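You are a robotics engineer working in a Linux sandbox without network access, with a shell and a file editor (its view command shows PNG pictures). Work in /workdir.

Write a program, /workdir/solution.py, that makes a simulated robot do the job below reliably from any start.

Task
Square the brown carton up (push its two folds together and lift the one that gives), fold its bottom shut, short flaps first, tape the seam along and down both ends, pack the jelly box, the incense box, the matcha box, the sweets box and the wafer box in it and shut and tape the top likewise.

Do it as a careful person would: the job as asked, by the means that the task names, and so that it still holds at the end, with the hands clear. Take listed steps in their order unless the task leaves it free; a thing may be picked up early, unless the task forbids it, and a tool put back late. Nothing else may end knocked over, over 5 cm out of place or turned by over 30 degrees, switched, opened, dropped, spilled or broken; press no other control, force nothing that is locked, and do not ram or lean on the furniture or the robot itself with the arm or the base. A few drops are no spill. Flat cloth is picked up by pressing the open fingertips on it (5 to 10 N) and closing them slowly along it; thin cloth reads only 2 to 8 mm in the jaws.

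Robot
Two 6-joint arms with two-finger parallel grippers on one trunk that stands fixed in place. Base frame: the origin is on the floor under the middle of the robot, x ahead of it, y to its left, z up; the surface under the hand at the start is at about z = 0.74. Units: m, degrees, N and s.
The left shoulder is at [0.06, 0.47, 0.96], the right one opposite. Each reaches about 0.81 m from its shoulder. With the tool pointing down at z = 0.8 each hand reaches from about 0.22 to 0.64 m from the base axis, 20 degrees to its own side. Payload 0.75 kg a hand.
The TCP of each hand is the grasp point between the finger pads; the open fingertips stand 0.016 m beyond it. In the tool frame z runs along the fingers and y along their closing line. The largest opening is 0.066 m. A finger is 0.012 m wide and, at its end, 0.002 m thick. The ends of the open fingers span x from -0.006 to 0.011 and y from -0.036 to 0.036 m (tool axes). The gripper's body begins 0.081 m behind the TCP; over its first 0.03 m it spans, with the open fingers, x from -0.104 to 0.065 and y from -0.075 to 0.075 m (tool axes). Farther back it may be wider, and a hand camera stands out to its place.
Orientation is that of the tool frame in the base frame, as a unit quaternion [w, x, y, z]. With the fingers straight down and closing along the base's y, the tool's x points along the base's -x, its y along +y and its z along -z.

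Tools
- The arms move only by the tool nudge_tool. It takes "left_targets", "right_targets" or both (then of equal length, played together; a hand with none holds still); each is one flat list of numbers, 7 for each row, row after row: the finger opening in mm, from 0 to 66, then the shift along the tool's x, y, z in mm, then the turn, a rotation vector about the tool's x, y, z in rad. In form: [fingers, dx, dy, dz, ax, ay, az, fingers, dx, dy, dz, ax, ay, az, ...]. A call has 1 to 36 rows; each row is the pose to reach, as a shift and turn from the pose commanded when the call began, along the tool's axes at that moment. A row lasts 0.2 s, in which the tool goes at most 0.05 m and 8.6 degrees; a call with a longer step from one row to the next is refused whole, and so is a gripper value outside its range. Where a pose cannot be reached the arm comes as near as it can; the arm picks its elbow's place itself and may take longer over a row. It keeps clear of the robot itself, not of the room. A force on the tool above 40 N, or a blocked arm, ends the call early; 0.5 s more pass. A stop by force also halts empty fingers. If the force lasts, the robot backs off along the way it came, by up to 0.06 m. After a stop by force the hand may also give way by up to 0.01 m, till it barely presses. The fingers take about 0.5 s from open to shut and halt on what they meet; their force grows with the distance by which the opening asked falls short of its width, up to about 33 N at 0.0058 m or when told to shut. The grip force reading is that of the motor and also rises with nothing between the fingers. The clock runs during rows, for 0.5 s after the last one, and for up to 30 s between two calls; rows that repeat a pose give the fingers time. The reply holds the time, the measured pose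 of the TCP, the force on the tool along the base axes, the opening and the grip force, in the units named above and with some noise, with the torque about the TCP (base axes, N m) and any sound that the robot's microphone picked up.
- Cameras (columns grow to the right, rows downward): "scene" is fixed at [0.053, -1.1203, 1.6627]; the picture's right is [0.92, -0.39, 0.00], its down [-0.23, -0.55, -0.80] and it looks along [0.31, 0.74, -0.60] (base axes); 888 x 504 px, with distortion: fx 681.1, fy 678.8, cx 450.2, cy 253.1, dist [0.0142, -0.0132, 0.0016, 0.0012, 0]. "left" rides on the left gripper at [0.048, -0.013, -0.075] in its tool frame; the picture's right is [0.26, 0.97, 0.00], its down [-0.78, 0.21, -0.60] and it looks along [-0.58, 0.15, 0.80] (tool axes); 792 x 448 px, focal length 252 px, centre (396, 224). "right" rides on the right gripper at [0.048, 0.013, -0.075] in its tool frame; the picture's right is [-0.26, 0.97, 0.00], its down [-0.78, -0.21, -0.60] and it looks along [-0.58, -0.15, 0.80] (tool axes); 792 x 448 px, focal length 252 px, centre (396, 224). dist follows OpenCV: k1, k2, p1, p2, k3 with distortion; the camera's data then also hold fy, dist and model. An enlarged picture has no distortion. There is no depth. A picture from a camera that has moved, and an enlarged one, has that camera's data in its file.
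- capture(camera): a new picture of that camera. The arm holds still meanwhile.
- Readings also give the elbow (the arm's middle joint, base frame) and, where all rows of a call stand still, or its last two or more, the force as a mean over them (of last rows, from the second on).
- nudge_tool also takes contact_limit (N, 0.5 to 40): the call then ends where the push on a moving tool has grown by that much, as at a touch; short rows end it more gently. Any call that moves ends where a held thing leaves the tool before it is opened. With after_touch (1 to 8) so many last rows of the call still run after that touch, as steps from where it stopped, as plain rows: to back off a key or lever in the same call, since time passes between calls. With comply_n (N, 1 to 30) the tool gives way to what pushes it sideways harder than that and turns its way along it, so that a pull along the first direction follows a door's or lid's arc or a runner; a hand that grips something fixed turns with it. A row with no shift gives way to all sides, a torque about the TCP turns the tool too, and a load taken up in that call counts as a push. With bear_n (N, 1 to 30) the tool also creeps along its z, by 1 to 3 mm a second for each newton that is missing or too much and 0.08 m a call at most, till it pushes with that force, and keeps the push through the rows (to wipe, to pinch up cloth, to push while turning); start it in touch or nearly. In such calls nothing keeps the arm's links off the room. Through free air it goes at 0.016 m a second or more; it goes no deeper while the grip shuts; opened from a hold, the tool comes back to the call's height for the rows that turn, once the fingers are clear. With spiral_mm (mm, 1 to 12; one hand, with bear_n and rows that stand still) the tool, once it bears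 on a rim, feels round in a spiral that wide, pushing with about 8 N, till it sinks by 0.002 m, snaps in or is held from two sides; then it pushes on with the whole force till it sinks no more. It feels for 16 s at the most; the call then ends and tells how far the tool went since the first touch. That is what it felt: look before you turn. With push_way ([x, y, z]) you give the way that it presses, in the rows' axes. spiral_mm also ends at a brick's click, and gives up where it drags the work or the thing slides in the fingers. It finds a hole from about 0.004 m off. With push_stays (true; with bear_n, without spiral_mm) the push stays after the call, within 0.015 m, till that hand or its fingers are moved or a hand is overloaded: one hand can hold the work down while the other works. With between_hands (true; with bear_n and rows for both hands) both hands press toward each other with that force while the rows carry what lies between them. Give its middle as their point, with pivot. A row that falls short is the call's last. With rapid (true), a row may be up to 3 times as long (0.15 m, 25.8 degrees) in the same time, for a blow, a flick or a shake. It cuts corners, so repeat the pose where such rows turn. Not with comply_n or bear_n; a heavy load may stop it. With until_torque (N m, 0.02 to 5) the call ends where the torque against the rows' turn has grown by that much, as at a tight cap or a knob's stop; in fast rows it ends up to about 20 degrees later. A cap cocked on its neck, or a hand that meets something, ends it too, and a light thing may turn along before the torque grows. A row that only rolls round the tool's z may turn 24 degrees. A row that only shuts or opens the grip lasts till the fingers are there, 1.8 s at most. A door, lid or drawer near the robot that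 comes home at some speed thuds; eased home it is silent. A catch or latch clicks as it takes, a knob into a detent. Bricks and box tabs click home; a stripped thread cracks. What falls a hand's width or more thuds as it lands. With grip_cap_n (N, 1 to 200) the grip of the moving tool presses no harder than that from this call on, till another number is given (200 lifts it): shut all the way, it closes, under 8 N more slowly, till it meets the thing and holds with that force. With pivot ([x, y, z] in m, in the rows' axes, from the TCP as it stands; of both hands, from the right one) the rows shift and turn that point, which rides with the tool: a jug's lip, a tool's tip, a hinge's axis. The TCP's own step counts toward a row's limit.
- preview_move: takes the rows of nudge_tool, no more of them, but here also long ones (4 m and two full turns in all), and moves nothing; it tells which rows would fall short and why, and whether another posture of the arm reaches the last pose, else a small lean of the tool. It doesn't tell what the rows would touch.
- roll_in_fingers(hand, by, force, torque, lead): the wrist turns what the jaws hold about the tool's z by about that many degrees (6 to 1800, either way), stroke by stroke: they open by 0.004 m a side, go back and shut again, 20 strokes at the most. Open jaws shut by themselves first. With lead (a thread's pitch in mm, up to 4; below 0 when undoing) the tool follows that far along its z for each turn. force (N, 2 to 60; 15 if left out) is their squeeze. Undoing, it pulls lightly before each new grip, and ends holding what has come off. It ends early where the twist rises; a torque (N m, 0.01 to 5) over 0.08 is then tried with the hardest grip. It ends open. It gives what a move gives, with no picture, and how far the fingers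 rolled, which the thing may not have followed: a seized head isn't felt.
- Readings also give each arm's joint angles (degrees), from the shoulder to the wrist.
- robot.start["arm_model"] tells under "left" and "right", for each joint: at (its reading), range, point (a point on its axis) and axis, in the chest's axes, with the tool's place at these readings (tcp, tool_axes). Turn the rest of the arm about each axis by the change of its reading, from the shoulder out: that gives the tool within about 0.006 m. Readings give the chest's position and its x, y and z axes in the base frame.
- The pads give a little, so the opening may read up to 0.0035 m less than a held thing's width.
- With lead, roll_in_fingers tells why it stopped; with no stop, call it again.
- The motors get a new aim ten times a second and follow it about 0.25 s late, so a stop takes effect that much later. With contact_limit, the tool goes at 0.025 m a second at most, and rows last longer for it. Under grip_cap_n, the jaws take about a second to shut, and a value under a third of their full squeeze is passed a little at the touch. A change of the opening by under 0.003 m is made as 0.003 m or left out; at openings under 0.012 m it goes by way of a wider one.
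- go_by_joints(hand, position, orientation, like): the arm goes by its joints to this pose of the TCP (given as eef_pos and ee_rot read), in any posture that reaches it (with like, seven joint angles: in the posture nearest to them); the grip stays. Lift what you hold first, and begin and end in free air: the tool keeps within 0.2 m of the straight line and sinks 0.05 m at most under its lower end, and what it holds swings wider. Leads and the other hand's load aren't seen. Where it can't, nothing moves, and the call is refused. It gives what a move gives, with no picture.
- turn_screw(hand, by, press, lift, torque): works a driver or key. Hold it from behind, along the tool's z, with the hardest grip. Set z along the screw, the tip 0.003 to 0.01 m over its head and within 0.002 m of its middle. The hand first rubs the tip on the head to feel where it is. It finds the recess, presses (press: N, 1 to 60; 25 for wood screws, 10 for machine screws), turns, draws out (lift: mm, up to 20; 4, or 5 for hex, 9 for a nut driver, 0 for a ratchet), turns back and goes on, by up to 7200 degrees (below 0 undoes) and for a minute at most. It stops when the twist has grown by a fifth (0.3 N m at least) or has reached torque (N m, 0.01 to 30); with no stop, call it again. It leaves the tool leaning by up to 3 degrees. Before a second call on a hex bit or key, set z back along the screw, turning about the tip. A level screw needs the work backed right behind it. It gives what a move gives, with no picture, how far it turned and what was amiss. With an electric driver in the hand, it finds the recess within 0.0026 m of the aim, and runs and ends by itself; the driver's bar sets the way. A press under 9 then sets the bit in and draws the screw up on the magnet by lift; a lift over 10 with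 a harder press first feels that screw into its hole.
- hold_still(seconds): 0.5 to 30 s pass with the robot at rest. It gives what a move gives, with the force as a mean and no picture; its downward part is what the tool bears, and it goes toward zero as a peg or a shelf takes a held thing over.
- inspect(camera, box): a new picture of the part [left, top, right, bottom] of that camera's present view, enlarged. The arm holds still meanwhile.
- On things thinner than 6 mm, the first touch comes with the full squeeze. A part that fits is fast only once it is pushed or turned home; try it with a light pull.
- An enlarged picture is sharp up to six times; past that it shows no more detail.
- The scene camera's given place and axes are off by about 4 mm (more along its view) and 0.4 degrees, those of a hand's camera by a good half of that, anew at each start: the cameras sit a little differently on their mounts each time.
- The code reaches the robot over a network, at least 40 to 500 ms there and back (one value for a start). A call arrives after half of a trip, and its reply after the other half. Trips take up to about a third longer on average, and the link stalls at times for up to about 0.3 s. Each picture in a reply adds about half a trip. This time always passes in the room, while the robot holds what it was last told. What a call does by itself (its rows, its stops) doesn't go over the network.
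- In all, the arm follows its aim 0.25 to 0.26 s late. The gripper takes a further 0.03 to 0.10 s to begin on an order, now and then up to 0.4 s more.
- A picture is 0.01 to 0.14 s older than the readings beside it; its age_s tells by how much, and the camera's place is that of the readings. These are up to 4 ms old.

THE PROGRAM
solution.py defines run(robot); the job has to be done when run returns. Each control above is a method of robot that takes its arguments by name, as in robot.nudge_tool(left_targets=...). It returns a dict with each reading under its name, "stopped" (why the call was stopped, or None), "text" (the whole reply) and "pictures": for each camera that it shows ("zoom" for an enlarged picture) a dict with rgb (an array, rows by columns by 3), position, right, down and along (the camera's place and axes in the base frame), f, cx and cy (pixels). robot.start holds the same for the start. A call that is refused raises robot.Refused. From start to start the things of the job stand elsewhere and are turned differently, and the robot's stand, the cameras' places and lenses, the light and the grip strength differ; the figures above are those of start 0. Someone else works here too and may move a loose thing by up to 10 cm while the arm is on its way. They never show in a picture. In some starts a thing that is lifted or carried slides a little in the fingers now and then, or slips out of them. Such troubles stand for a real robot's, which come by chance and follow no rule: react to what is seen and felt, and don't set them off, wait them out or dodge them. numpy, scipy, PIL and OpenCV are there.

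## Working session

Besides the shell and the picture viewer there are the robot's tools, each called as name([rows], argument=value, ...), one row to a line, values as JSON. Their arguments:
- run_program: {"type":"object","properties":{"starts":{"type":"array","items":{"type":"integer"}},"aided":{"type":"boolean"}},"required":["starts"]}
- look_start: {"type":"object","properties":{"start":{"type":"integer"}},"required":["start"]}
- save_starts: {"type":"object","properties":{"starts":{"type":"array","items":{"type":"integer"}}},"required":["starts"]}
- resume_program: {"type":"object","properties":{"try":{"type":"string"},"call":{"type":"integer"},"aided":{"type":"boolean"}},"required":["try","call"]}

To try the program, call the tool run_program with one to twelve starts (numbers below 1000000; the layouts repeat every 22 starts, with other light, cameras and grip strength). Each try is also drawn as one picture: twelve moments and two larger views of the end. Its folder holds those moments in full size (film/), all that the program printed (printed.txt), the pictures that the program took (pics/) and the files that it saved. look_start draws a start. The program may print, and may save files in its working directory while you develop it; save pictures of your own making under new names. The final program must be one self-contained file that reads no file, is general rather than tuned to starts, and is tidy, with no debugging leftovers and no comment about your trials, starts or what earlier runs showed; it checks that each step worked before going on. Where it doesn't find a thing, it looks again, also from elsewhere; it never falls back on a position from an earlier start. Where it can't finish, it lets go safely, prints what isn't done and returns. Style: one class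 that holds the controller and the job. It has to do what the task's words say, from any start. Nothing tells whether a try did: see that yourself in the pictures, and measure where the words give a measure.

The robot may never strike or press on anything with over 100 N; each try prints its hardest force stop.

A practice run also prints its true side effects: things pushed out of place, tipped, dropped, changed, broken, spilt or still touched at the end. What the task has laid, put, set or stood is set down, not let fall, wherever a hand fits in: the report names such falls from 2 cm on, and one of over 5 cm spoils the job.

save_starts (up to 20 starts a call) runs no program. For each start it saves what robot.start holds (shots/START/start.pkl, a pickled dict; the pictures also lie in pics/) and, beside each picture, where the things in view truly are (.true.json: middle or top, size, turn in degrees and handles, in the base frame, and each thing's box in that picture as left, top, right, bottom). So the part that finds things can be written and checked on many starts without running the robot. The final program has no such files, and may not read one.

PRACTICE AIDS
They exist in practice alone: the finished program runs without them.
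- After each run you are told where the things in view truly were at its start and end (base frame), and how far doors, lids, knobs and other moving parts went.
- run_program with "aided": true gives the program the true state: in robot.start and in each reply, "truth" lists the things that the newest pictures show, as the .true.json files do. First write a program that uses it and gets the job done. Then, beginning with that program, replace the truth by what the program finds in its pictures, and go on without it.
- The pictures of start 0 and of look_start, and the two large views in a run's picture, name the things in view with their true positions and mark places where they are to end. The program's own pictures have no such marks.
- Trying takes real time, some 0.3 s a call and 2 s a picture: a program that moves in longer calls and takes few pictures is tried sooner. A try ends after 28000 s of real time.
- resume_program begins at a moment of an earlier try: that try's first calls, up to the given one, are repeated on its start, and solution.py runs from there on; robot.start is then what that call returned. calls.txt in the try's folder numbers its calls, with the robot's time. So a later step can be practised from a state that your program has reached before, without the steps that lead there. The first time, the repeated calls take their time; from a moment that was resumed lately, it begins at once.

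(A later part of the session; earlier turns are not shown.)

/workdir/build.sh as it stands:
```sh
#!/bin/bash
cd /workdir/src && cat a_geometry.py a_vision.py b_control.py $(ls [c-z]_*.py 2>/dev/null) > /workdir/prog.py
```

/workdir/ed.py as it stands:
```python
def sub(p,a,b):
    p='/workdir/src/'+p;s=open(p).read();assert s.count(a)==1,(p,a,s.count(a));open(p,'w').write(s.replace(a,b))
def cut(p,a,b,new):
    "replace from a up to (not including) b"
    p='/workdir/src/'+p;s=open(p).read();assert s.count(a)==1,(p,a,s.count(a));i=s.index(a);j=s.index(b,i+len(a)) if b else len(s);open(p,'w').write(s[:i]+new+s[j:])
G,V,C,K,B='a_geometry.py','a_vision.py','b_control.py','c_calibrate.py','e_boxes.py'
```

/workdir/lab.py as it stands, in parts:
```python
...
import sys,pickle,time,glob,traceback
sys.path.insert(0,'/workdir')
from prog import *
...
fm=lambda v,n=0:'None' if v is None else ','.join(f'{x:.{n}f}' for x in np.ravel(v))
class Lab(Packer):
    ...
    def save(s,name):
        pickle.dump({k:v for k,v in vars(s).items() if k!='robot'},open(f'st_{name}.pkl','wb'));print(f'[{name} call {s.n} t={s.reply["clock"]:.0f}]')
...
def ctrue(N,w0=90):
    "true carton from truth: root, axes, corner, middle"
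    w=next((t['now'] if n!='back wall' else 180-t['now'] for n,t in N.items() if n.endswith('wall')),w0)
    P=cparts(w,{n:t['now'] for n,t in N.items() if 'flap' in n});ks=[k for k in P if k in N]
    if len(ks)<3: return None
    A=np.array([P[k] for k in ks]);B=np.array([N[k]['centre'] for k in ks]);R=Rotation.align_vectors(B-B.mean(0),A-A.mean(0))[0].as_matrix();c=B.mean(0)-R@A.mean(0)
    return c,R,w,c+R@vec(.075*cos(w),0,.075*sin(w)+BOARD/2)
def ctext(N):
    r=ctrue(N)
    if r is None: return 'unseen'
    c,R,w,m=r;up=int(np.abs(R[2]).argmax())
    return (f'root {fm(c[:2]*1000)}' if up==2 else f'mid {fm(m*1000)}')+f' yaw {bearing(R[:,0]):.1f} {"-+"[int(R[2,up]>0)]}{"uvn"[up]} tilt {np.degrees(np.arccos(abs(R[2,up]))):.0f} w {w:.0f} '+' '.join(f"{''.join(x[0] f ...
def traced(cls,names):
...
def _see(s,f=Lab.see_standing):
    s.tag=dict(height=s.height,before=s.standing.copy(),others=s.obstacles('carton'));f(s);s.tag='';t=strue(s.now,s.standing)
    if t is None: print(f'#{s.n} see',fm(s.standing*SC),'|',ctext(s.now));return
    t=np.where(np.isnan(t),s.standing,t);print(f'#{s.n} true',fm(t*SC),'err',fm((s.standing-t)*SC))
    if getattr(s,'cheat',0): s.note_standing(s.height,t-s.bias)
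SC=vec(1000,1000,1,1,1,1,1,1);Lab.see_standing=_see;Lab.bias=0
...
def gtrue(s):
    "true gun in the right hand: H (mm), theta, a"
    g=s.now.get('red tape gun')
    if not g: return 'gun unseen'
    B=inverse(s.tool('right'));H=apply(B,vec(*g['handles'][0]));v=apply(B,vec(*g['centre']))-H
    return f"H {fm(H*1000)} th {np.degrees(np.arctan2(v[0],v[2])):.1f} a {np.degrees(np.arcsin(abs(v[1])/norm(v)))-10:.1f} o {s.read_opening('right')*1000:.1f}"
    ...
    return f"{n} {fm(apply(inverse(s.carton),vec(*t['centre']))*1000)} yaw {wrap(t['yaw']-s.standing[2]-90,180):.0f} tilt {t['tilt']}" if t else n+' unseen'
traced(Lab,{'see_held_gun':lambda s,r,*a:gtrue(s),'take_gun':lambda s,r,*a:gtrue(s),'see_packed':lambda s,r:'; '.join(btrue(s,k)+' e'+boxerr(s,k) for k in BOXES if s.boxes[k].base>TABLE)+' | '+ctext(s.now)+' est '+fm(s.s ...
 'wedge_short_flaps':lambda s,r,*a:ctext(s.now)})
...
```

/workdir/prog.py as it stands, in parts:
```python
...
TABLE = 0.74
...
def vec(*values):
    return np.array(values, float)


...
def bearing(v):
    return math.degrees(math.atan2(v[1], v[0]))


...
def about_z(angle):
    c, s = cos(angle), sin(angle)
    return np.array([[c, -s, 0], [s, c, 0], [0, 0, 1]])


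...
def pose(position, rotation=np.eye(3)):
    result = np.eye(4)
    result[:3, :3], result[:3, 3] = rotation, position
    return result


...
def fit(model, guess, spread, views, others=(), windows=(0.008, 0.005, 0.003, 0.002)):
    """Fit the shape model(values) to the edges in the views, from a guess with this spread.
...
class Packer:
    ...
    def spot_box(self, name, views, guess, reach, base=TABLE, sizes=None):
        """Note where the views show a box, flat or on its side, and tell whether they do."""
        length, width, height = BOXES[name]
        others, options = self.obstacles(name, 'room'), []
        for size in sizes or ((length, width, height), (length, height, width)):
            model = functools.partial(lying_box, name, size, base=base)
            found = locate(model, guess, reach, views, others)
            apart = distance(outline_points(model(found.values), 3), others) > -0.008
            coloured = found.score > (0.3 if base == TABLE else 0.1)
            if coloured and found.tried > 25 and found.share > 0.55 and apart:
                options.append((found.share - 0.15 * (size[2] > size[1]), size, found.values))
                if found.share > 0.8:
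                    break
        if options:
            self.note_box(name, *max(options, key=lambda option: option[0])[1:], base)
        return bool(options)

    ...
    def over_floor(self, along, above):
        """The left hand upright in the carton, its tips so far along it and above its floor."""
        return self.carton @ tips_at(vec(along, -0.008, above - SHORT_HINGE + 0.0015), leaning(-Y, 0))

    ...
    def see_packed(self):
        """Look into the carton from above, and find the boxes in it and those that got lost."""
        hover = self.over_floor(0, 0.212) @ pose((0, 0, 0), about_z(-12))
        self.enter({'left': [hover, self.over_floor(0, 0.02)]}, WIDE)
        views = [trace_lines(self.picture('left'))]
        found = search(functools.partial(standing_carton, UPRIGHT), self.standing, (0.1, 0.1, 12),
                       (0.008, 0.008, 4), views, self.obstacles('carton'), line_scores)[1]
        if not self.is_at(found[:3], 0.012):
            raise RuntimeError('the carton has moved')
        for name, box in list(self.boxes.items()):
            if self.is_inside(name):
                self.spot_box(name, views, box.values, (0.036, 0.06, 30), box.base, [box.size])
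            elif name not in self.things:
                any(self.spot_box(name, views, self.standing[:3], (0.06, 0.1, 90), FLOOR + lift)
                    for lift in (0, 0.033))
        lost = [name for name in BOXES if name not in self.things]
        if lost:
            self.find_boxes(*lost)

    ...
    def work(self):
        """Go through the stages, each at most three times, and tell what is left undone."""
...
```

```bash
cd /workdir && cat > /tmp/e.py <<'EOF'
import sys;sys.path.insert(0,'/workdir')
from ed import *
sub('i_pack.py',"self.over_floor(0, 0.212) @ pose((0, 0, 0), about_z(-12))","self.over_floor(-0.002, 0.195) @ pose((0, 0, 0), about_z(15))")
sub(B,'''            coloured = found.score > (0.3 if base == TABLE else 0.1)
            if coloured and found.tried > 25 and found.share > 0.55 and apart:''','''            least_score, least_tried = (0.3, 25) if base == TABLE else (0.1, 18)
            if found.score > least_score and found.tried > least_tried and found.share > 0.55 and apart:''')
s=open('lab.py').read()
s=s.replace("traced(Lab,{'see_held_gun':lambda s,r,*a:gtrue(s),'take_gun':lambda s,r,*a:gtrue(s),","traced(Lab,{'see_held_gun':lambda s,r,*a:gtrue(s)+f' est {fm(s.gun_in_hand[:3,3]*1000)} {bearing(s.gun_in_hand[[2,0],0]):.1f}','tail_length':lambda s,r,h:f'{h} {r*1000:.0f}','find_gun':lambda s,r:gerr(s),'put_gun_back':lambda s,r:'',")
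s=s.replace("print(f'#{s.n} true',fm(t*SC),'err',fm((s.standing-t)*SC))","print(f'#{s.n} true',fm(t*SC),'err',fm((s.standing-t)*SC),f'score {SCORES[-1]:.0f}','taped'*s.taped,'' if abs(ctrue(s.now)[1][2,1])>.997 else ctext(s.now))")
s+='''
SCORES=[];_ms=prog.match_standing
def _m(*a):
    r=_ms(*a);SCORES.append(r[0])
    if r[0]<=90: print('   low score',round(r[0]))
    return r
prog.match_standing=_m
def gerr(s):
    g=s.T.get('red tape gun');return f"at {fm(s.gun_home[:2,3]*1000)},{bearing(s.gun_home[:,0]):.0f} true {fm(vec(*g['handles'][0])*1000)},{g['yaw']} tilt {g['tilt']}"
NAMES='found parked stand shut taped over packed shut2 done'.split()
def _stages(s,f=Lab.stages):
    def saving(step,name):
        def g(): step();s.save(name)
        return g
    S=[(t,saving(step,n)) for (t,step),n in zip(f(s),NAMES)];return S[s.first:s.last]
Lab.stages=_stages
def main(robot,state=None,last=None,cls=Lab,first=None,**flags):
    "run the job with the log in a file"
    out=sys.stdout;sys.stdout=open('log.txt','w',buffering=1);t0=time.process_time()
    try:
        s=cls(robot,state);s.__dict__.update(flags)
        s.first=NAMES.index(first) if first else NAMES.index(state.split(':')[1])+1 if state else 0;s.last=NAMES.index(last)+1 if last else None
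        s.work()
    except Exception: traceback.print_exc(file=sys.stdout)
    finally: sys.stdout.close();sys.stdout=out
    L=open('log.txt').read().strip().split('\\n');print(L[-1][:150],'| troubles',sum(l.startswith('Trouble') for l in L),f'cpu {time.process_time()-t0:.0f}')
'''
open('lab.py','w').write(s)
EOF
python /tmp/e.py && ./build.sh && python -m pyflakes prog.py 2>&1 | head; cat > solution.py <<'EOF'
import sys;sys.path.insert(0,'/workdir')
from lab import *
def run(robot): main(robot)
EOF
```

```text
python3.13: No module named pyflakes
```

run_program(starts=[1,2,3,4,5,6], aided=true)

```text
start 1: the program ran to its end; ended at 1774 s after 690 calls; force stops 0; side effects: none; picture: runs/078_start1/film.png
truly, at the start (base frame, m): jelly box middle [0.301, 0.047, 0.756], turned -133.0 degrees; brown carton inside top [0.488, -0.286, 0.818], turned -90.0 degrees; incense box middle [0.416, -0.061, 0.754], turned -78.0 degrees; matcha box middle [0.611, -0.101, 0.759], turned 85.0 degrees; sweets box middle [0.289, -0.074, 0.756], turned -9.0 degrees; wafer box middle [0.509, 0.037, 0.758], turned 106.0 degrees; brown carton back bottom flap middle [0.443, -0.436, 0.751], turned to 0.0 degrees (shut 90.0, open 0.0); brown carton back wall middle [0.532, -0.436, 0.751], turned to 178.0 degrees (shut 90.0, open 0.0); brown carton front bottom flap middle [0.444, -0.286, 0.742], turned to 0.0 degrees (shut 90.0, open 0.0); brown carton left bottom flap middle [0.448, -0.251, 0.748], turned to 0.0 degrees (shut 90.0, open 0.0); brown carton right bottom flap middle [0.447, -0.471, 0.744], turned to -0.0 degrees (shut 90.0, open 0.0); brown carton left wall middle [0.533, -0.251, 0.748], turned to 2.0 degrees (shut 90.0, open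 0.0); brown carton right wall middle [0.532, -0.472, 0.744], turned to 2.0 degrees (shut 90.0, open 0.0); brown carton back top flap middle [0.621, -0.437, 0.751], turned to 0.0 degrees (shut 90.0, open 0.0); brown carton front top flap middle [0.622, -0.287, 0.742], turned to 0.0 degrees (shut 90.0, open 0.0); brown carton left top flap middle [0.618, -0.252, 0.748], turned to 0.0 degrees (shut 90.0, open 0.0)
truly, at the end (base frame, m): brown carton middle [0.339, -0.202, 0.792], turned 142.0 degrees; brown carton front top flap middle [0.362, -0.172, 0.845], turned to 88.9 degrees (shut 90.0, open 0.0); brown carton left top flap middle [0.443, -0.187, 0.841], turned to 90.0 degrees (shut 90.0, open 0.0); red tape gun middle [0.459, -0.671, 0.769], turned 4.0 degrees; brown carton left wall middle [0.474, -0.209, 0.794], turned to 89.6 degrees (shut 90.0, open 0.0); brown carton back top flap middle [0.408, -0.111, 0.845], turned to 90.3 degrees (shut 90.0, open 0.0); brown carton right top flap middle [0.327, -0.096, 0.841], turned to 90.0 degrees (shut 90.0, open 0.0)
truly, parts that move: brown carton back bottom flap turns from 90 (shut) to 0 (open) degrees: 0 at the start, -0.3 to 90.4 on the way, 88.8 at the end; brown carton back wall turns from 90 (shut) to 0 (open) degrees: 178 at the start, 45 to 178 on the way, 90.4 at the end; brown carton front bottom flap turns from 90 (shut) to 0 (open) degrees: 0 at the start, 0 to 90.3 on the way, 88.7 at the end; brown carton left bottom flap turns from 90 (shut) to 0 (open) degrees: 0 at the start, 0 to 131.6 on the way, 89.6 at the end; brown carton right bottom flap turns from 90 (shut) to 0 (open) degrees: -0 at the start, -0 to 132.1 on the way, 89.6 at the end; brown carton left wall turns from 90 (shut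) to 0 (open) degrees: 2 at the start, 2 to 135 on the way, 89.6 at the end; brown carton right wall turns from 90 (shut) to 0 (open) degrees: 2 at the start, 2 to 135 on the way, 89.6 at the end; brown carton back top flap turns from 90 (shut) to 0 (open) degrees: 0 at the start, -49.9 to 90.3 on the way, 90.3 at the end
The carton is packed and taped. | troubles 3 cpu 136

start 2: the program ran to its end; ended at 1042 s after 361 calls; force stops 0; side effects: none; picture: runs/078_start2/film.png
truly, at the start (base frame, m): brown carton middle [0.406, -0.371, 0.742], turned -95.0 degrees; jelly box middle [0.28, -0.028, 0.756], turned -134.0 degrees; brown carton inside top [0.361, -0.367, 0.818], turned -95.0 degrees; incense box middle [0.587, -0.158, 0.754], turned -89.0 degrees; matcha box middle [0.398, -0.061, 0.759], turned 103.0 degrees; sweets box middle [0.378, 0.094, 0.756], turned 37.0 degrees; wafer box middle [0.319, -0.172, 0.758], turned -79.0 degrees; brown carton front bottom flap middle [0.317, -0.363, 0.742], turned to 0.0 degrees (shut 90.0, open 0.0); brown carton left bottom flap middle [0.324, -0.329, 0.748], turned to 0.0 degrees (shut 90.0, open 0.0); brown carton left wall middle [0.408, -0.336, 0.748], turned to 2.0 degrees (shut 90.0, open 0.0); brown carton back bottom flap middle [0.305, -0.513, 0.751], turned to 0.0 degrees (shut 90.0, open 0.0); brown carton back wall middle [0.394, -0.52, 0.751], turned to 178.0 degrees (shut 90.0, open 0.0); brown carton right bottom flap middle [0.306, -0.548, 0.744], turned to -0.0 degrees (shut 90.0, open 0.0); brown carton right wall middle [0.391, -0.555, 0.744], turned to 2.0 degrees (shut 90.0, open 0.0); brown carton front top flap middle [0.494, -0.378, 0.742], turned to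 0.0 degrees (shut 90.0, open 0.0); brown carton left top flap middle [0.493, -0.342, 0.748], turned to 0.0 degrees (shut 90.0, open 0.0)
truly, at the end (base frame, m): brown carton middle [0.434, -0.08, 0.866], turned 142.0 degrees; jelly box middle [0.364, 0.213, 0.756], turned -89.0 degrees; brown carton inside top [0.386, -0.14, 0.911], turned 142.0 degrees; sweets box middle [0.296, 0.212, 0.756], turned 90.0 degrees; wafer box middle [0.568, 0.214, 0.758], turned -90.0 degrees; brown carton back bottom flap middle [0.352, -0.172, 0.94], turned to 52.4 degrees (shut 90.0, open 0.0); brown carton back wall middle [0.334, -0.196, 0.866], turned to 92.6 degrees (shut 90.0, open 0.0); brown carton left bottom flap middle [0.442, -0.182, 0.914], turned to 88.7 degrees (shut 90.0, open 0.0); brown carton left wall middle [0.471, -0.207, 0.866], turned to 87.4 degrees (shut 90.0, open 0.0); brown carton back top flap middle [0.334, -0.196, 0.778], turned to 0.0 degrees (shut 90.0, open 0.0); red tape gun middle [0.366, -0.735, 0.769], turned -11.0 degrees; brown carton front bottom flap middle [0.415, -0.103, 0.941], turned to 51.5 degrees (shut 90.0, open 0.0); brown carton right bottom flap middle [0.325, -0.094, 0.914], turned to 88.8 degrees (shut 90.0, open 0.0); brown carton left top flap middle [0.471, -0.207, 0.782], turned to 0.0 degrees (shut 90.0, open 0.0); brown carton right wall middle [0.296, -0.069, 0.866], turned to 87.4 degrees (shut 90.0, open 0.0)
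truly, parts that move: brown carton front bottom flap turns from 90 (shut) to 0 (open) degrees: 0 at the start, 0 to 90.3 on the way, 51.5 at the end; brown carton left bottom flap turns from 90 (shut) to 0 (open) degrees: 0 at the start, 0 to 132 on the way, 88.7 at the end; brown carton left wall turns from 90 (shut) to 0 (open) degrees: 2 at the start, 2 to 135 on the way, 87.4 at the end; brown carton back bottom flap turns from 90 (shut) to 0 (open) degrees: 0 at the start, -0.4 to 90.6 on the way, 52.4 at the end; brown carton back wall turns from 90 (shut) to 0 (open) degrees: 178 at the start, 45 to 178 on the way, 92.6 at the end; brown carton right bottom flap turns from 90 (shut) to 0 (open) degrees: -0 at the start, -0 to 131.6 on the way, 88.8 at the end; brown carton right wall turns from 90 (shut) to 0 (open) degrees: 2 at the start, 2 to 135 on the way, 87.4 at the end; brown carton front top flap turns from 90 (shut) to 0 (open) degrees: 0 at the start, 0 to 3.9 on the way, 0.3 at the end
Not done: taping the bottom, turning the carton over, packing the boxes, folding the top shut, taping the top | troubles 7 cpu 95

start 3: the program ran to its end; ended at 1471 s after 567 calls; force stops 0; side effects: none; picture: runs/078_start3/film.png
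truly, at the start (base frame, m): brown carton middle [0.408, -0.318, 0.742], turned -57.0 degrees; jelly box middle [0.265, -0.049, 0.756], turned 106.0 degrees; brown carton inside top [0.37, -0.342, 0.818], turned -57.0 degrees; incense box middle [0.406, -0.107, 0.754], turned 37.0 degrees; matcha box middle [0.377, 0.001, 0.759], turned -155.0 degrees; sweets box middle [0.626, -0.255, 0.756], turned 159.0 degrees; wafer box middle [0.543, -0.026, 0.758], turned -55.0 degrees; brown carton front bottom flap middle [0.333, -0.366, 0.742], turned to 0.0 degrees (shut 90.0, open 0.0); brown carton left bottom flap middle [0.317, -0.334, 0.748], turned to 0.0 degrees (shut 90.0, open 0.0); brown carton back bottom flap middle [0.413, -0.492, 0.751], turned to 0.0 degrees (shut 90.0, open 0.0); brown carton left wall middle [0.389, -0.288, 0.748], turned to 2.0 degrees (shut 90.0, open 0.0); brown carton back wall middle [0.488, -0.444, 0.751], turned to 178.0 degrees (shut 90.0, open 0.0); brown carton left top flap middle [0.46, -0.242, 0.748], turned to 0.0 degrees (shut 90.0, open 0.0); brown carton front top flap middle [0.483, -0.27, 0.742], turned to 0.0 degrees (shut 90.0, open 0.0); brown carton back top flap middle [0.563, -0.396, 0.751], turned to 0.0 degrees (shut 90.0, open 0.0); red tape gun middle [0.418, -0.714, 0.769], turned 6.0 degrees
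truly, at the end (base frame, m): brown carton middle [0.445, -0.059, 0.866], turned 77.0 degrees; jelly box middle [0.361, 0.213, 0.756], turned -89.0 degrees; incense box middle [0.499, 0.213, 0.754], turned 91.0 degrees; matcha box middle [0.43, 0.213, 0.759], turned -89.0 degrees; sweets box middle [0.294, 0.212, 0.756], turned -89.0 degrees; wafer box middle [0.566, 0.216, 0.758], turned -89.0 degrees; brown carton left wall middle [0.346, -0.149, 0.866], turned to 88.0 degrees (shut 90.0, open 0.0); brown carton left bottom flap middle [0.355, -0.113, 0.92], turned to 80.0 degrees (shut 90.0, open 0.0); red tape gun middle [0.418, -0.714, 0.769], turned 6.0 degrees; brown carton left top flap middle [0.346, -0.149, 0.782], turned to -0.0 degrees (shut 90.0, open 0.0); brown carton front bottom flap middle [0.445, -0.059, 0.955], turned to 0.4 degrees (shut 90.0, open 0.0)
truly, parts that move: brown carton front bottom flap turns from 90 (shut) to 0 (open) degrees: 0 at the start, 0 to 0.4 on the way, 0.4 at the end; brown carton left bottom flap turns from 90 (shut) to 0 (open) degrees: 0 at the start, 0 to 131.4 on the way, 80 at the end; brown carton back bottom flap turns from 90 (shut) to 0 (open) degrees: 0 at the start, -0.8 to 49.3 on the way, 26.5 at the end; brown carton left wall turns from 90 (shut) to 0 (open) degrees: 2 at the start, 2 to 135 on the way, 88 at the end; brown carton back wall turns from 90 (shut) to 0 (open) degrees: 178 at the start, 45 to 178 on the way, 92 at the end; brown carton left top flap turns from 90 (shut) to 0 (open) degrees: 0 at the start, 0 to 0 on the way, -0 at the end; brown carton front top flap turns from 90 (shut) to 0 (open) degrees: 0 at the start, -0.9 to 3.3 on the way, 1.4 at the end; brown carton back top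 flap turns from 90 (shut) to 0 (open) degrees: 0 at the start, -0.5 to 1.5 on the way, -0.4 at the end
Not done: folding the bottom shut, taping the bottom, turning the carton over, packing the boxes, folding the top shut, taping the top | troubles 9 cpu 132

start 4: the program ran to its end; ended at 1052 s after 335 calls; force stops 0; side effects: gift wafer on the floor; gift wafer was dropped, not set down; picture: runs/078_start4/film.png
truly, at the start (base frame, m): brown carton middle [0.395, -0.304, 0.742], turned -76.0 degrees; jelly box middle [0.384, -0.029, 0.756], turned -133.0 degrees; brown carton inside top [0.352, -0.315, 0.818], turned -76.0 degrees; incense box middle [0.355, 0.124, 0.754], turned 8.0 degrees; matcha box middle [0.636, -0.069, 0.759], turned -66.0 degrees; sweets box middle [0.496, -0.035, 0.756], turned -56.0 degrees; wafer box middle [0.605, 0.129, 0.758], turned 1.0 degrees; brown carton left wall middle [0.386, -0.27, 0.748], turned to 2.0 degrees (shut 90.0, open 0.0); brown carton front top flap middle [0.481, -0.282, 0.742], turned to 0.0 degrees (shut 90.0, open 0.0); brown carton left top flap middle [0.469, -0.249, 0.748], turned to 0.0 degrees (shut 90.0, open 0.0); brown carton back wall middle [0.432, -0.449, 0.751], turned to 178.0 degrees (shut 90.0, open 0.0); brown carton back top flap middle [0.518, -0.427, 0.751], turned to 0.0 degrees (shut 90.0, open 0.0); brown carton front bottom flap middle [0.309, -0.326, 0.742], turned to 0.0 degrees (shut 90.0, open 0.0); brown carton left bottom flap middle [0.304, -0.291, 0.748], turned to 0.0 degrees (shut 90.0, open 0.0); brown carton right wall middle [0.441, -0.483, 0.744], turned to 2.0 degrees (shut 90.0, open 0.0); brown carton back bottom flap middle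 [0.346, -0.471, 0.751], turned to 0.0 degrees (shut 90.0, open 0.0)
truly, at the end (base frame, m): brown carton middle [0.395, -0.304, 0.742], turned -76.0 degrees; jelly box middle [0.366, 0.213, 0.756], turned -90.0 degrees; brown carton inside top [0.352, -0.315, 0.818], turned -76.0 degrees; incense box middle [0.503, 0.209, 0.754], turned 90.0 degrees; matcha box middle [0.636, -0.069, 0.759], turned -66.0 degrees; sweets box middle [0.296, 0.21, 0.756], turned 90.0 degrees; brown carton back bottom flap middle [0.346, -0.471, 0.751], turned to 0.0 degrees (shut 90.0, open 0.0); brown carton right bottom flap middle [0.359, -0.504, 0.744], turned to -0.0 degrees (shut 90.0, open 0.0); brown carton back wall middle [0.432, -0.449, 0.751], turned to 178.0 degrees (shut 90.0, open 0.0); brown carton right wall middle [0.441, -0.483, 0.744], turned to 2.0 degrees (shut 90.0, open 0.0); brown carton front bottom flap middle [0.309, -0.326, 0.742], turned to 0.0 degrees (shut 90.0, open 0.0); brown carton left bottom flap middle [0.304, -0.291, 0.748], turned to 0.0 degrees (shut 90.0, open 0.0); brown carton back top flap middle [0.518, -0.427, 0.751], turned to 0.0 degrees (shut 90.0, open 0.0); brown carton left wall middle [0.386, -0.27, 0.748], turned to 2.0 degrees (shut 90.0, open 0.0); red tape gun middle [0.512, -0.605, 0.769], turned 10.0 degrees; brown carton front top flap middle [0.481, -0.282, 0.742], turned to 0.0 degrees (shut 90.0, open 0.0)
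truly, parts that move: brown carton left wall turns from 90 (shut) to 0 (open) degrees: 2 at the start, 2 to 2 on the way, 2 at the end; brown carton front top flap turns from 90 (shut) to 0 (open) degrees: 0 at the start, 0 to 0 on the way, 0 at the end; brown carton left top flap turns from 90 (shut) to 0 (open) degrees: 0 at the start, 0 to 0 on the way, 0 at the end; brown carton back wall turns from 90 (shut) to 0 (open) degrees: 178 at the start, 178 to 178 on the way, 178 at the end; brown carton back top flap turns from 90 (shut) to 0 (open) degrees: 0 at the start, 0 to 0 on the way, 0 at the end; brown carton front bottom flap turns from 90 (shut) to 0 (open) degrees: 0 at the start, 0 to 0 on the way, 0 at the end; brown carton left bottom flap turns from 90 (shut) to 0 (open) degrees: 0 at the start, 0 to 0 on the way, 0 at the end; brown carton right wall turns from 90 (shut) to 0 (open) degrees: 2 at the start, 2 to 2 on the way, 2 at the end
Not done: setting the boxes aside, squaring the carton up, folding the bottom shut, taping the bottom, turning the carton over, packing the boxes, fol | troubles 6 cpu 86

start 5: the program ran to its end; ended at 427 s after 193 calls; force stops 0; side effects: gift incense was dropped, not set down; incense box was let fall 5 cm into its place; picture: runs/078_start5/film.png
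truly, at the start (base frame, m): brown carton middle [0.5, -0.148, 0.742], turned -90.0 degrees; jelly box middle [0.42, 0.223, 0.756], turned -93.0 degrees; brown carton inside top [0.455, -0.148, 0.818], turned -90.0 degrees; incense box middle [0.666, 0.163, 0.754], turned -92.0 degrees; matcha box middle [0.336, 0.085, 0.759], turned 6.0 degrees; sweets box middle [0.551, 0.238, 0.756], turned -140.0 degrees; wafer box middle [0.525, 0.044, 0.758], turned -94.0 degrees; brown carton left bottom flap middle [0.415, -0.113, 0.748], turned to 0.0 degrees (shut 90.0, open 0.0); brown carton front bottom flap middle [0.411, -0.148, 0.742], turned to 0.0 degrees (shut 90.0, open 0.0); brown carton left wall middle [0.5, -0.113, 0.748], turned to 2.0 degrees (shut 90.0, open 0.0); brown carton back bottom flap middle [0.41, -0.298, 0.751], turned to 0.0 degrees (shut 90.0, open 0.0); brown carton back wall middle [0.499, -0.298, 0.751], turned to 178.0 degrees (shut 90.0, open 0.0); brown carton right bottom flap middle [0.414, -0.333, 0.744], turned to -0.0 degrees (shut 90.0, open 0.0); brown carton left top flap middle [0.585, -0.113, 0.748], turned to 0.0 degrees (shut 90.0, open 0.0); brown carton front top flap middle [0.588, -0.148, 0.742], turned to 0.0 degrees (shut 90.0, open 0.0); brown carton right wall middle [0.499, -0.333, 0.744], turned to 2.0 degrees (shut 90.0, open 0.0)
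truly, at the end (base frame, m): brown carton inside top [0.455, -0.148, 0.818], turned -90.0 degrees; incense box middle [0.618, 0.193, 0.754], turned -95.0 degrees; matcha box middle [0.434, 0.21, 0.759], turned 90.0 degrees; sweets box middle [0.297, 0.209, 0.756], turned -90.0 degrees; wafer box middle [0.57, 0.212, 0.758], turned -90.0 degrees; brown carton right bottom flap middle [0.414, -0.333, 0.744], turned to -0.0 degrees (shut 90.0, open 0.0); red tape gun middle [0.488, -0.533, 0.769], turned 5.0 degrees; brown carton back bottom flap middle [0.41, -0.298, 0.751], turned to 0.0 degrees (shut 90.0, open 0.0); brown carton right wall middle [0.499, -0.333, 0.744], turned to 2.0 degrees (shut 90.0, open 0.0); brown carton back wall middle [0.499, -0.298, 0.751], turned to 178.0 degrees (shut 90.0, open 0.0); brown carton right top flap middle [0.584, -0.333, 0.744], turned to -0.0 degrees (shut 90.0, open 0.0)
truly, parts that move: brown carton left bottom flap turns from 90 (shut) to 0 (open) degrees: 0 at the start, 0 to 0 on the way, 0 at the end; brown carton front bottom flap turns from 90 (shut) to 0 (open) degrees: 0 at the start, 0 to 0 on the way, 0 at the end; brown carton left wall turns from 90 (shut) to 0 (open) degrees: 2 at the start, 2 to 2 on the way, 2 at the end; brown carton back bottom flap turns from 90 (shut) to 0 (open) degrees: 0 at the start, 0 to 0 on the way, 0 at the end; brown carton back wall turns from 90 (shut) to 0 (open) degrees: 178 at the start, 178 to 178 on the way, 178 at the end; brown carton right bottom flap turns from 90 (shut) to 0 (open) degrees: -0 at the start, -0 to -0 on the way, -0 at the end; brown carton left top flap turns from 90 (shut) to 0 (open) degrees: 0 at the start, 0 to 0 on the way, 0 at the end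; brown carton front top flap turns from 90 (shut) to 0 (open) degrees: 0 at the start, 0 to 0 on the way, 0 at the end
Not done: setting the boxes aside, squaring the carton up, folding the bottom shut, taping the bottom, turning the carton over, packing the boxes, fol | troubles 4 cpu 35

start 6: the program ran to its end; ended at 745 s after 278 calls; force stops 0; side effects: gift wafer was dropped, not set down; wafer box was let fall 22 cm into its place; picture: runs/078_start6/film.png
truly, at the start (base frame, m): jelly box middle [0.335, 0.074, 0.756], turned -107.0 degrees; brown carton inside top [0.434, -0.156, 0.818], turned -92.0 degrees; incense box middle [0.573, 0.136, 0.754], turned -24.0 degrees; matcha box middle [0.514, 0.03, 0.759], turned -97.0 degrees; sweets box middle [0.461, 0.161, 0.756], turned 145.0 degrees; wafer box middle [0.622, 0.252, 0.758], turned -85.0 degrees; brown carton left bottom flap middle [0.395, -0.12, 0.748], turned to 0.0 degrees (shut 90.0, open 0.0); brown carton front bottom flap middle [0.389, -0.155, 0.742], turned to 0.0 degrees (shut 90.0, open 0.0); brown carton left wall middle [0.479, -0.123, 0.748], turned to 2.0 degrees (shut 90.0, open 0.0); brown carton back bottom flap middle [0.384, -0.304, 0.751], turned to 0.0 degrees (shut 90.0, open 0.0); brown carton right bottom flap middle [0.387, -0.34, 0.744], turned to -0.0 degrees (shut 90.0, open 0.0); brown carton back wall middle [0.473, -0.308, 0.751], turned to 178.0 degrees (shut 90.0, open 0.0); brown carton left top flap middle [0.564, -0.126, 0.748], turned to 0.0 degrees (shut 90.0, open 0.0); brown carton front top flap middle [0.567, -0.161, 0.742], turned to 0.0 degrees (shut 90.0, open 0.0); brown carton right wall middle [0.472, -0.343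, 0.744], turned to 2.0 degrees (shut 90.0, open 0.0); brown carton back top flap middle [0.562, -0.311, 0.751], turned to 0.0 degrees (shut 90.0, open 0.0)
truly, at the end (base frame, m): jelly box middle [0.367, 0.215, 0.756], turned -90.0 degrees; brown carton inside top [0.434, -0.156, 0.818], turned -92.0 degrees; incense box middle [0.502, 0.208, 0.754], turned 90.0 degrees; matcha box middle [0.514, 0.03, 0.759], turned -97.0 degrees; sweets box middle [0.296, 0.21, 0.756], turned -90.0 degrees; wafer box middle [0.881, 0.182, 0.765], turned 8.0 degrees; brown carton right bottom flap middle [0.387, -0.34, 0.744], turned to -0.0 degrees (shut 90.0, open 0.0); red tape gun middle [0.489, -0.507, 0.769], turned 11.0 degrees; brown carton back bottom flap middle [0.384, -0.304, 0.751], turned to 0.0 degrees (shut 90.0, open 0.0); brown carton right wall middle [0.472, -0.343, 0.744], turned to 2.0 degrees (shut 90.0, open 0.0); brown carton back wall middle [0.473, -0.308, 0.751], turned to 178.0 degrees (shut 90.0, open 0.0); brown carton right top flap middle [0.557, -0.346, 0.744], turned to -0.0 degrees (shut 90.0, open 0.0); brown carton back top flap middle [0.562, -0.311, 0.751], turned to 0.0 degrees (shut 90.0, open 0.0)
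truly, parts that move: brown carton left bottom flap turns from 90 (shut) to 0 (open) degrees: 0 at the start, 0 to 0 on the way, 0 at the end; brown carton front bottom flap turns from 90 (shut) to 0 (open) degrees: 0 at the start, 0 to 0 on the way, 0 at the end; brown carton left wall turns from 90 (shut) to 0 (open) degrees: 2 at the start, 2 to 2 on the way, 2 at the end; brown carton back bottom flap turns from 90 (shut) to 0 (open) degrees: 0 at the start, 0 to 0 on the way, 0 at the end; brown carton right bottom flap turns from 90 (shut) to 0 (open) degrees: -0 at the start, -0 to -0 on the way, -0 at the end; brown carton back wall turns from 90 (shut) to 0 (open) degrees: 178 at the start, 178 to 178 on the way, 178 at the end; brown carton left top flap turns from 90 (shut) to 0 (open) degrees: 0 at the start, 0 to 0 on the way, 0 at the end; brown carton front top flap turns from 90 (shut) to 0 (open) degrees: 0 at the start, 0 to 0 on the way, 0 at the end
Not done: setting the boxes aside, squaring the carton up, folding the bottom shut, taping the bottom, turning the carton over, packing the boxes, fol | troubles 6 cpu 65
```

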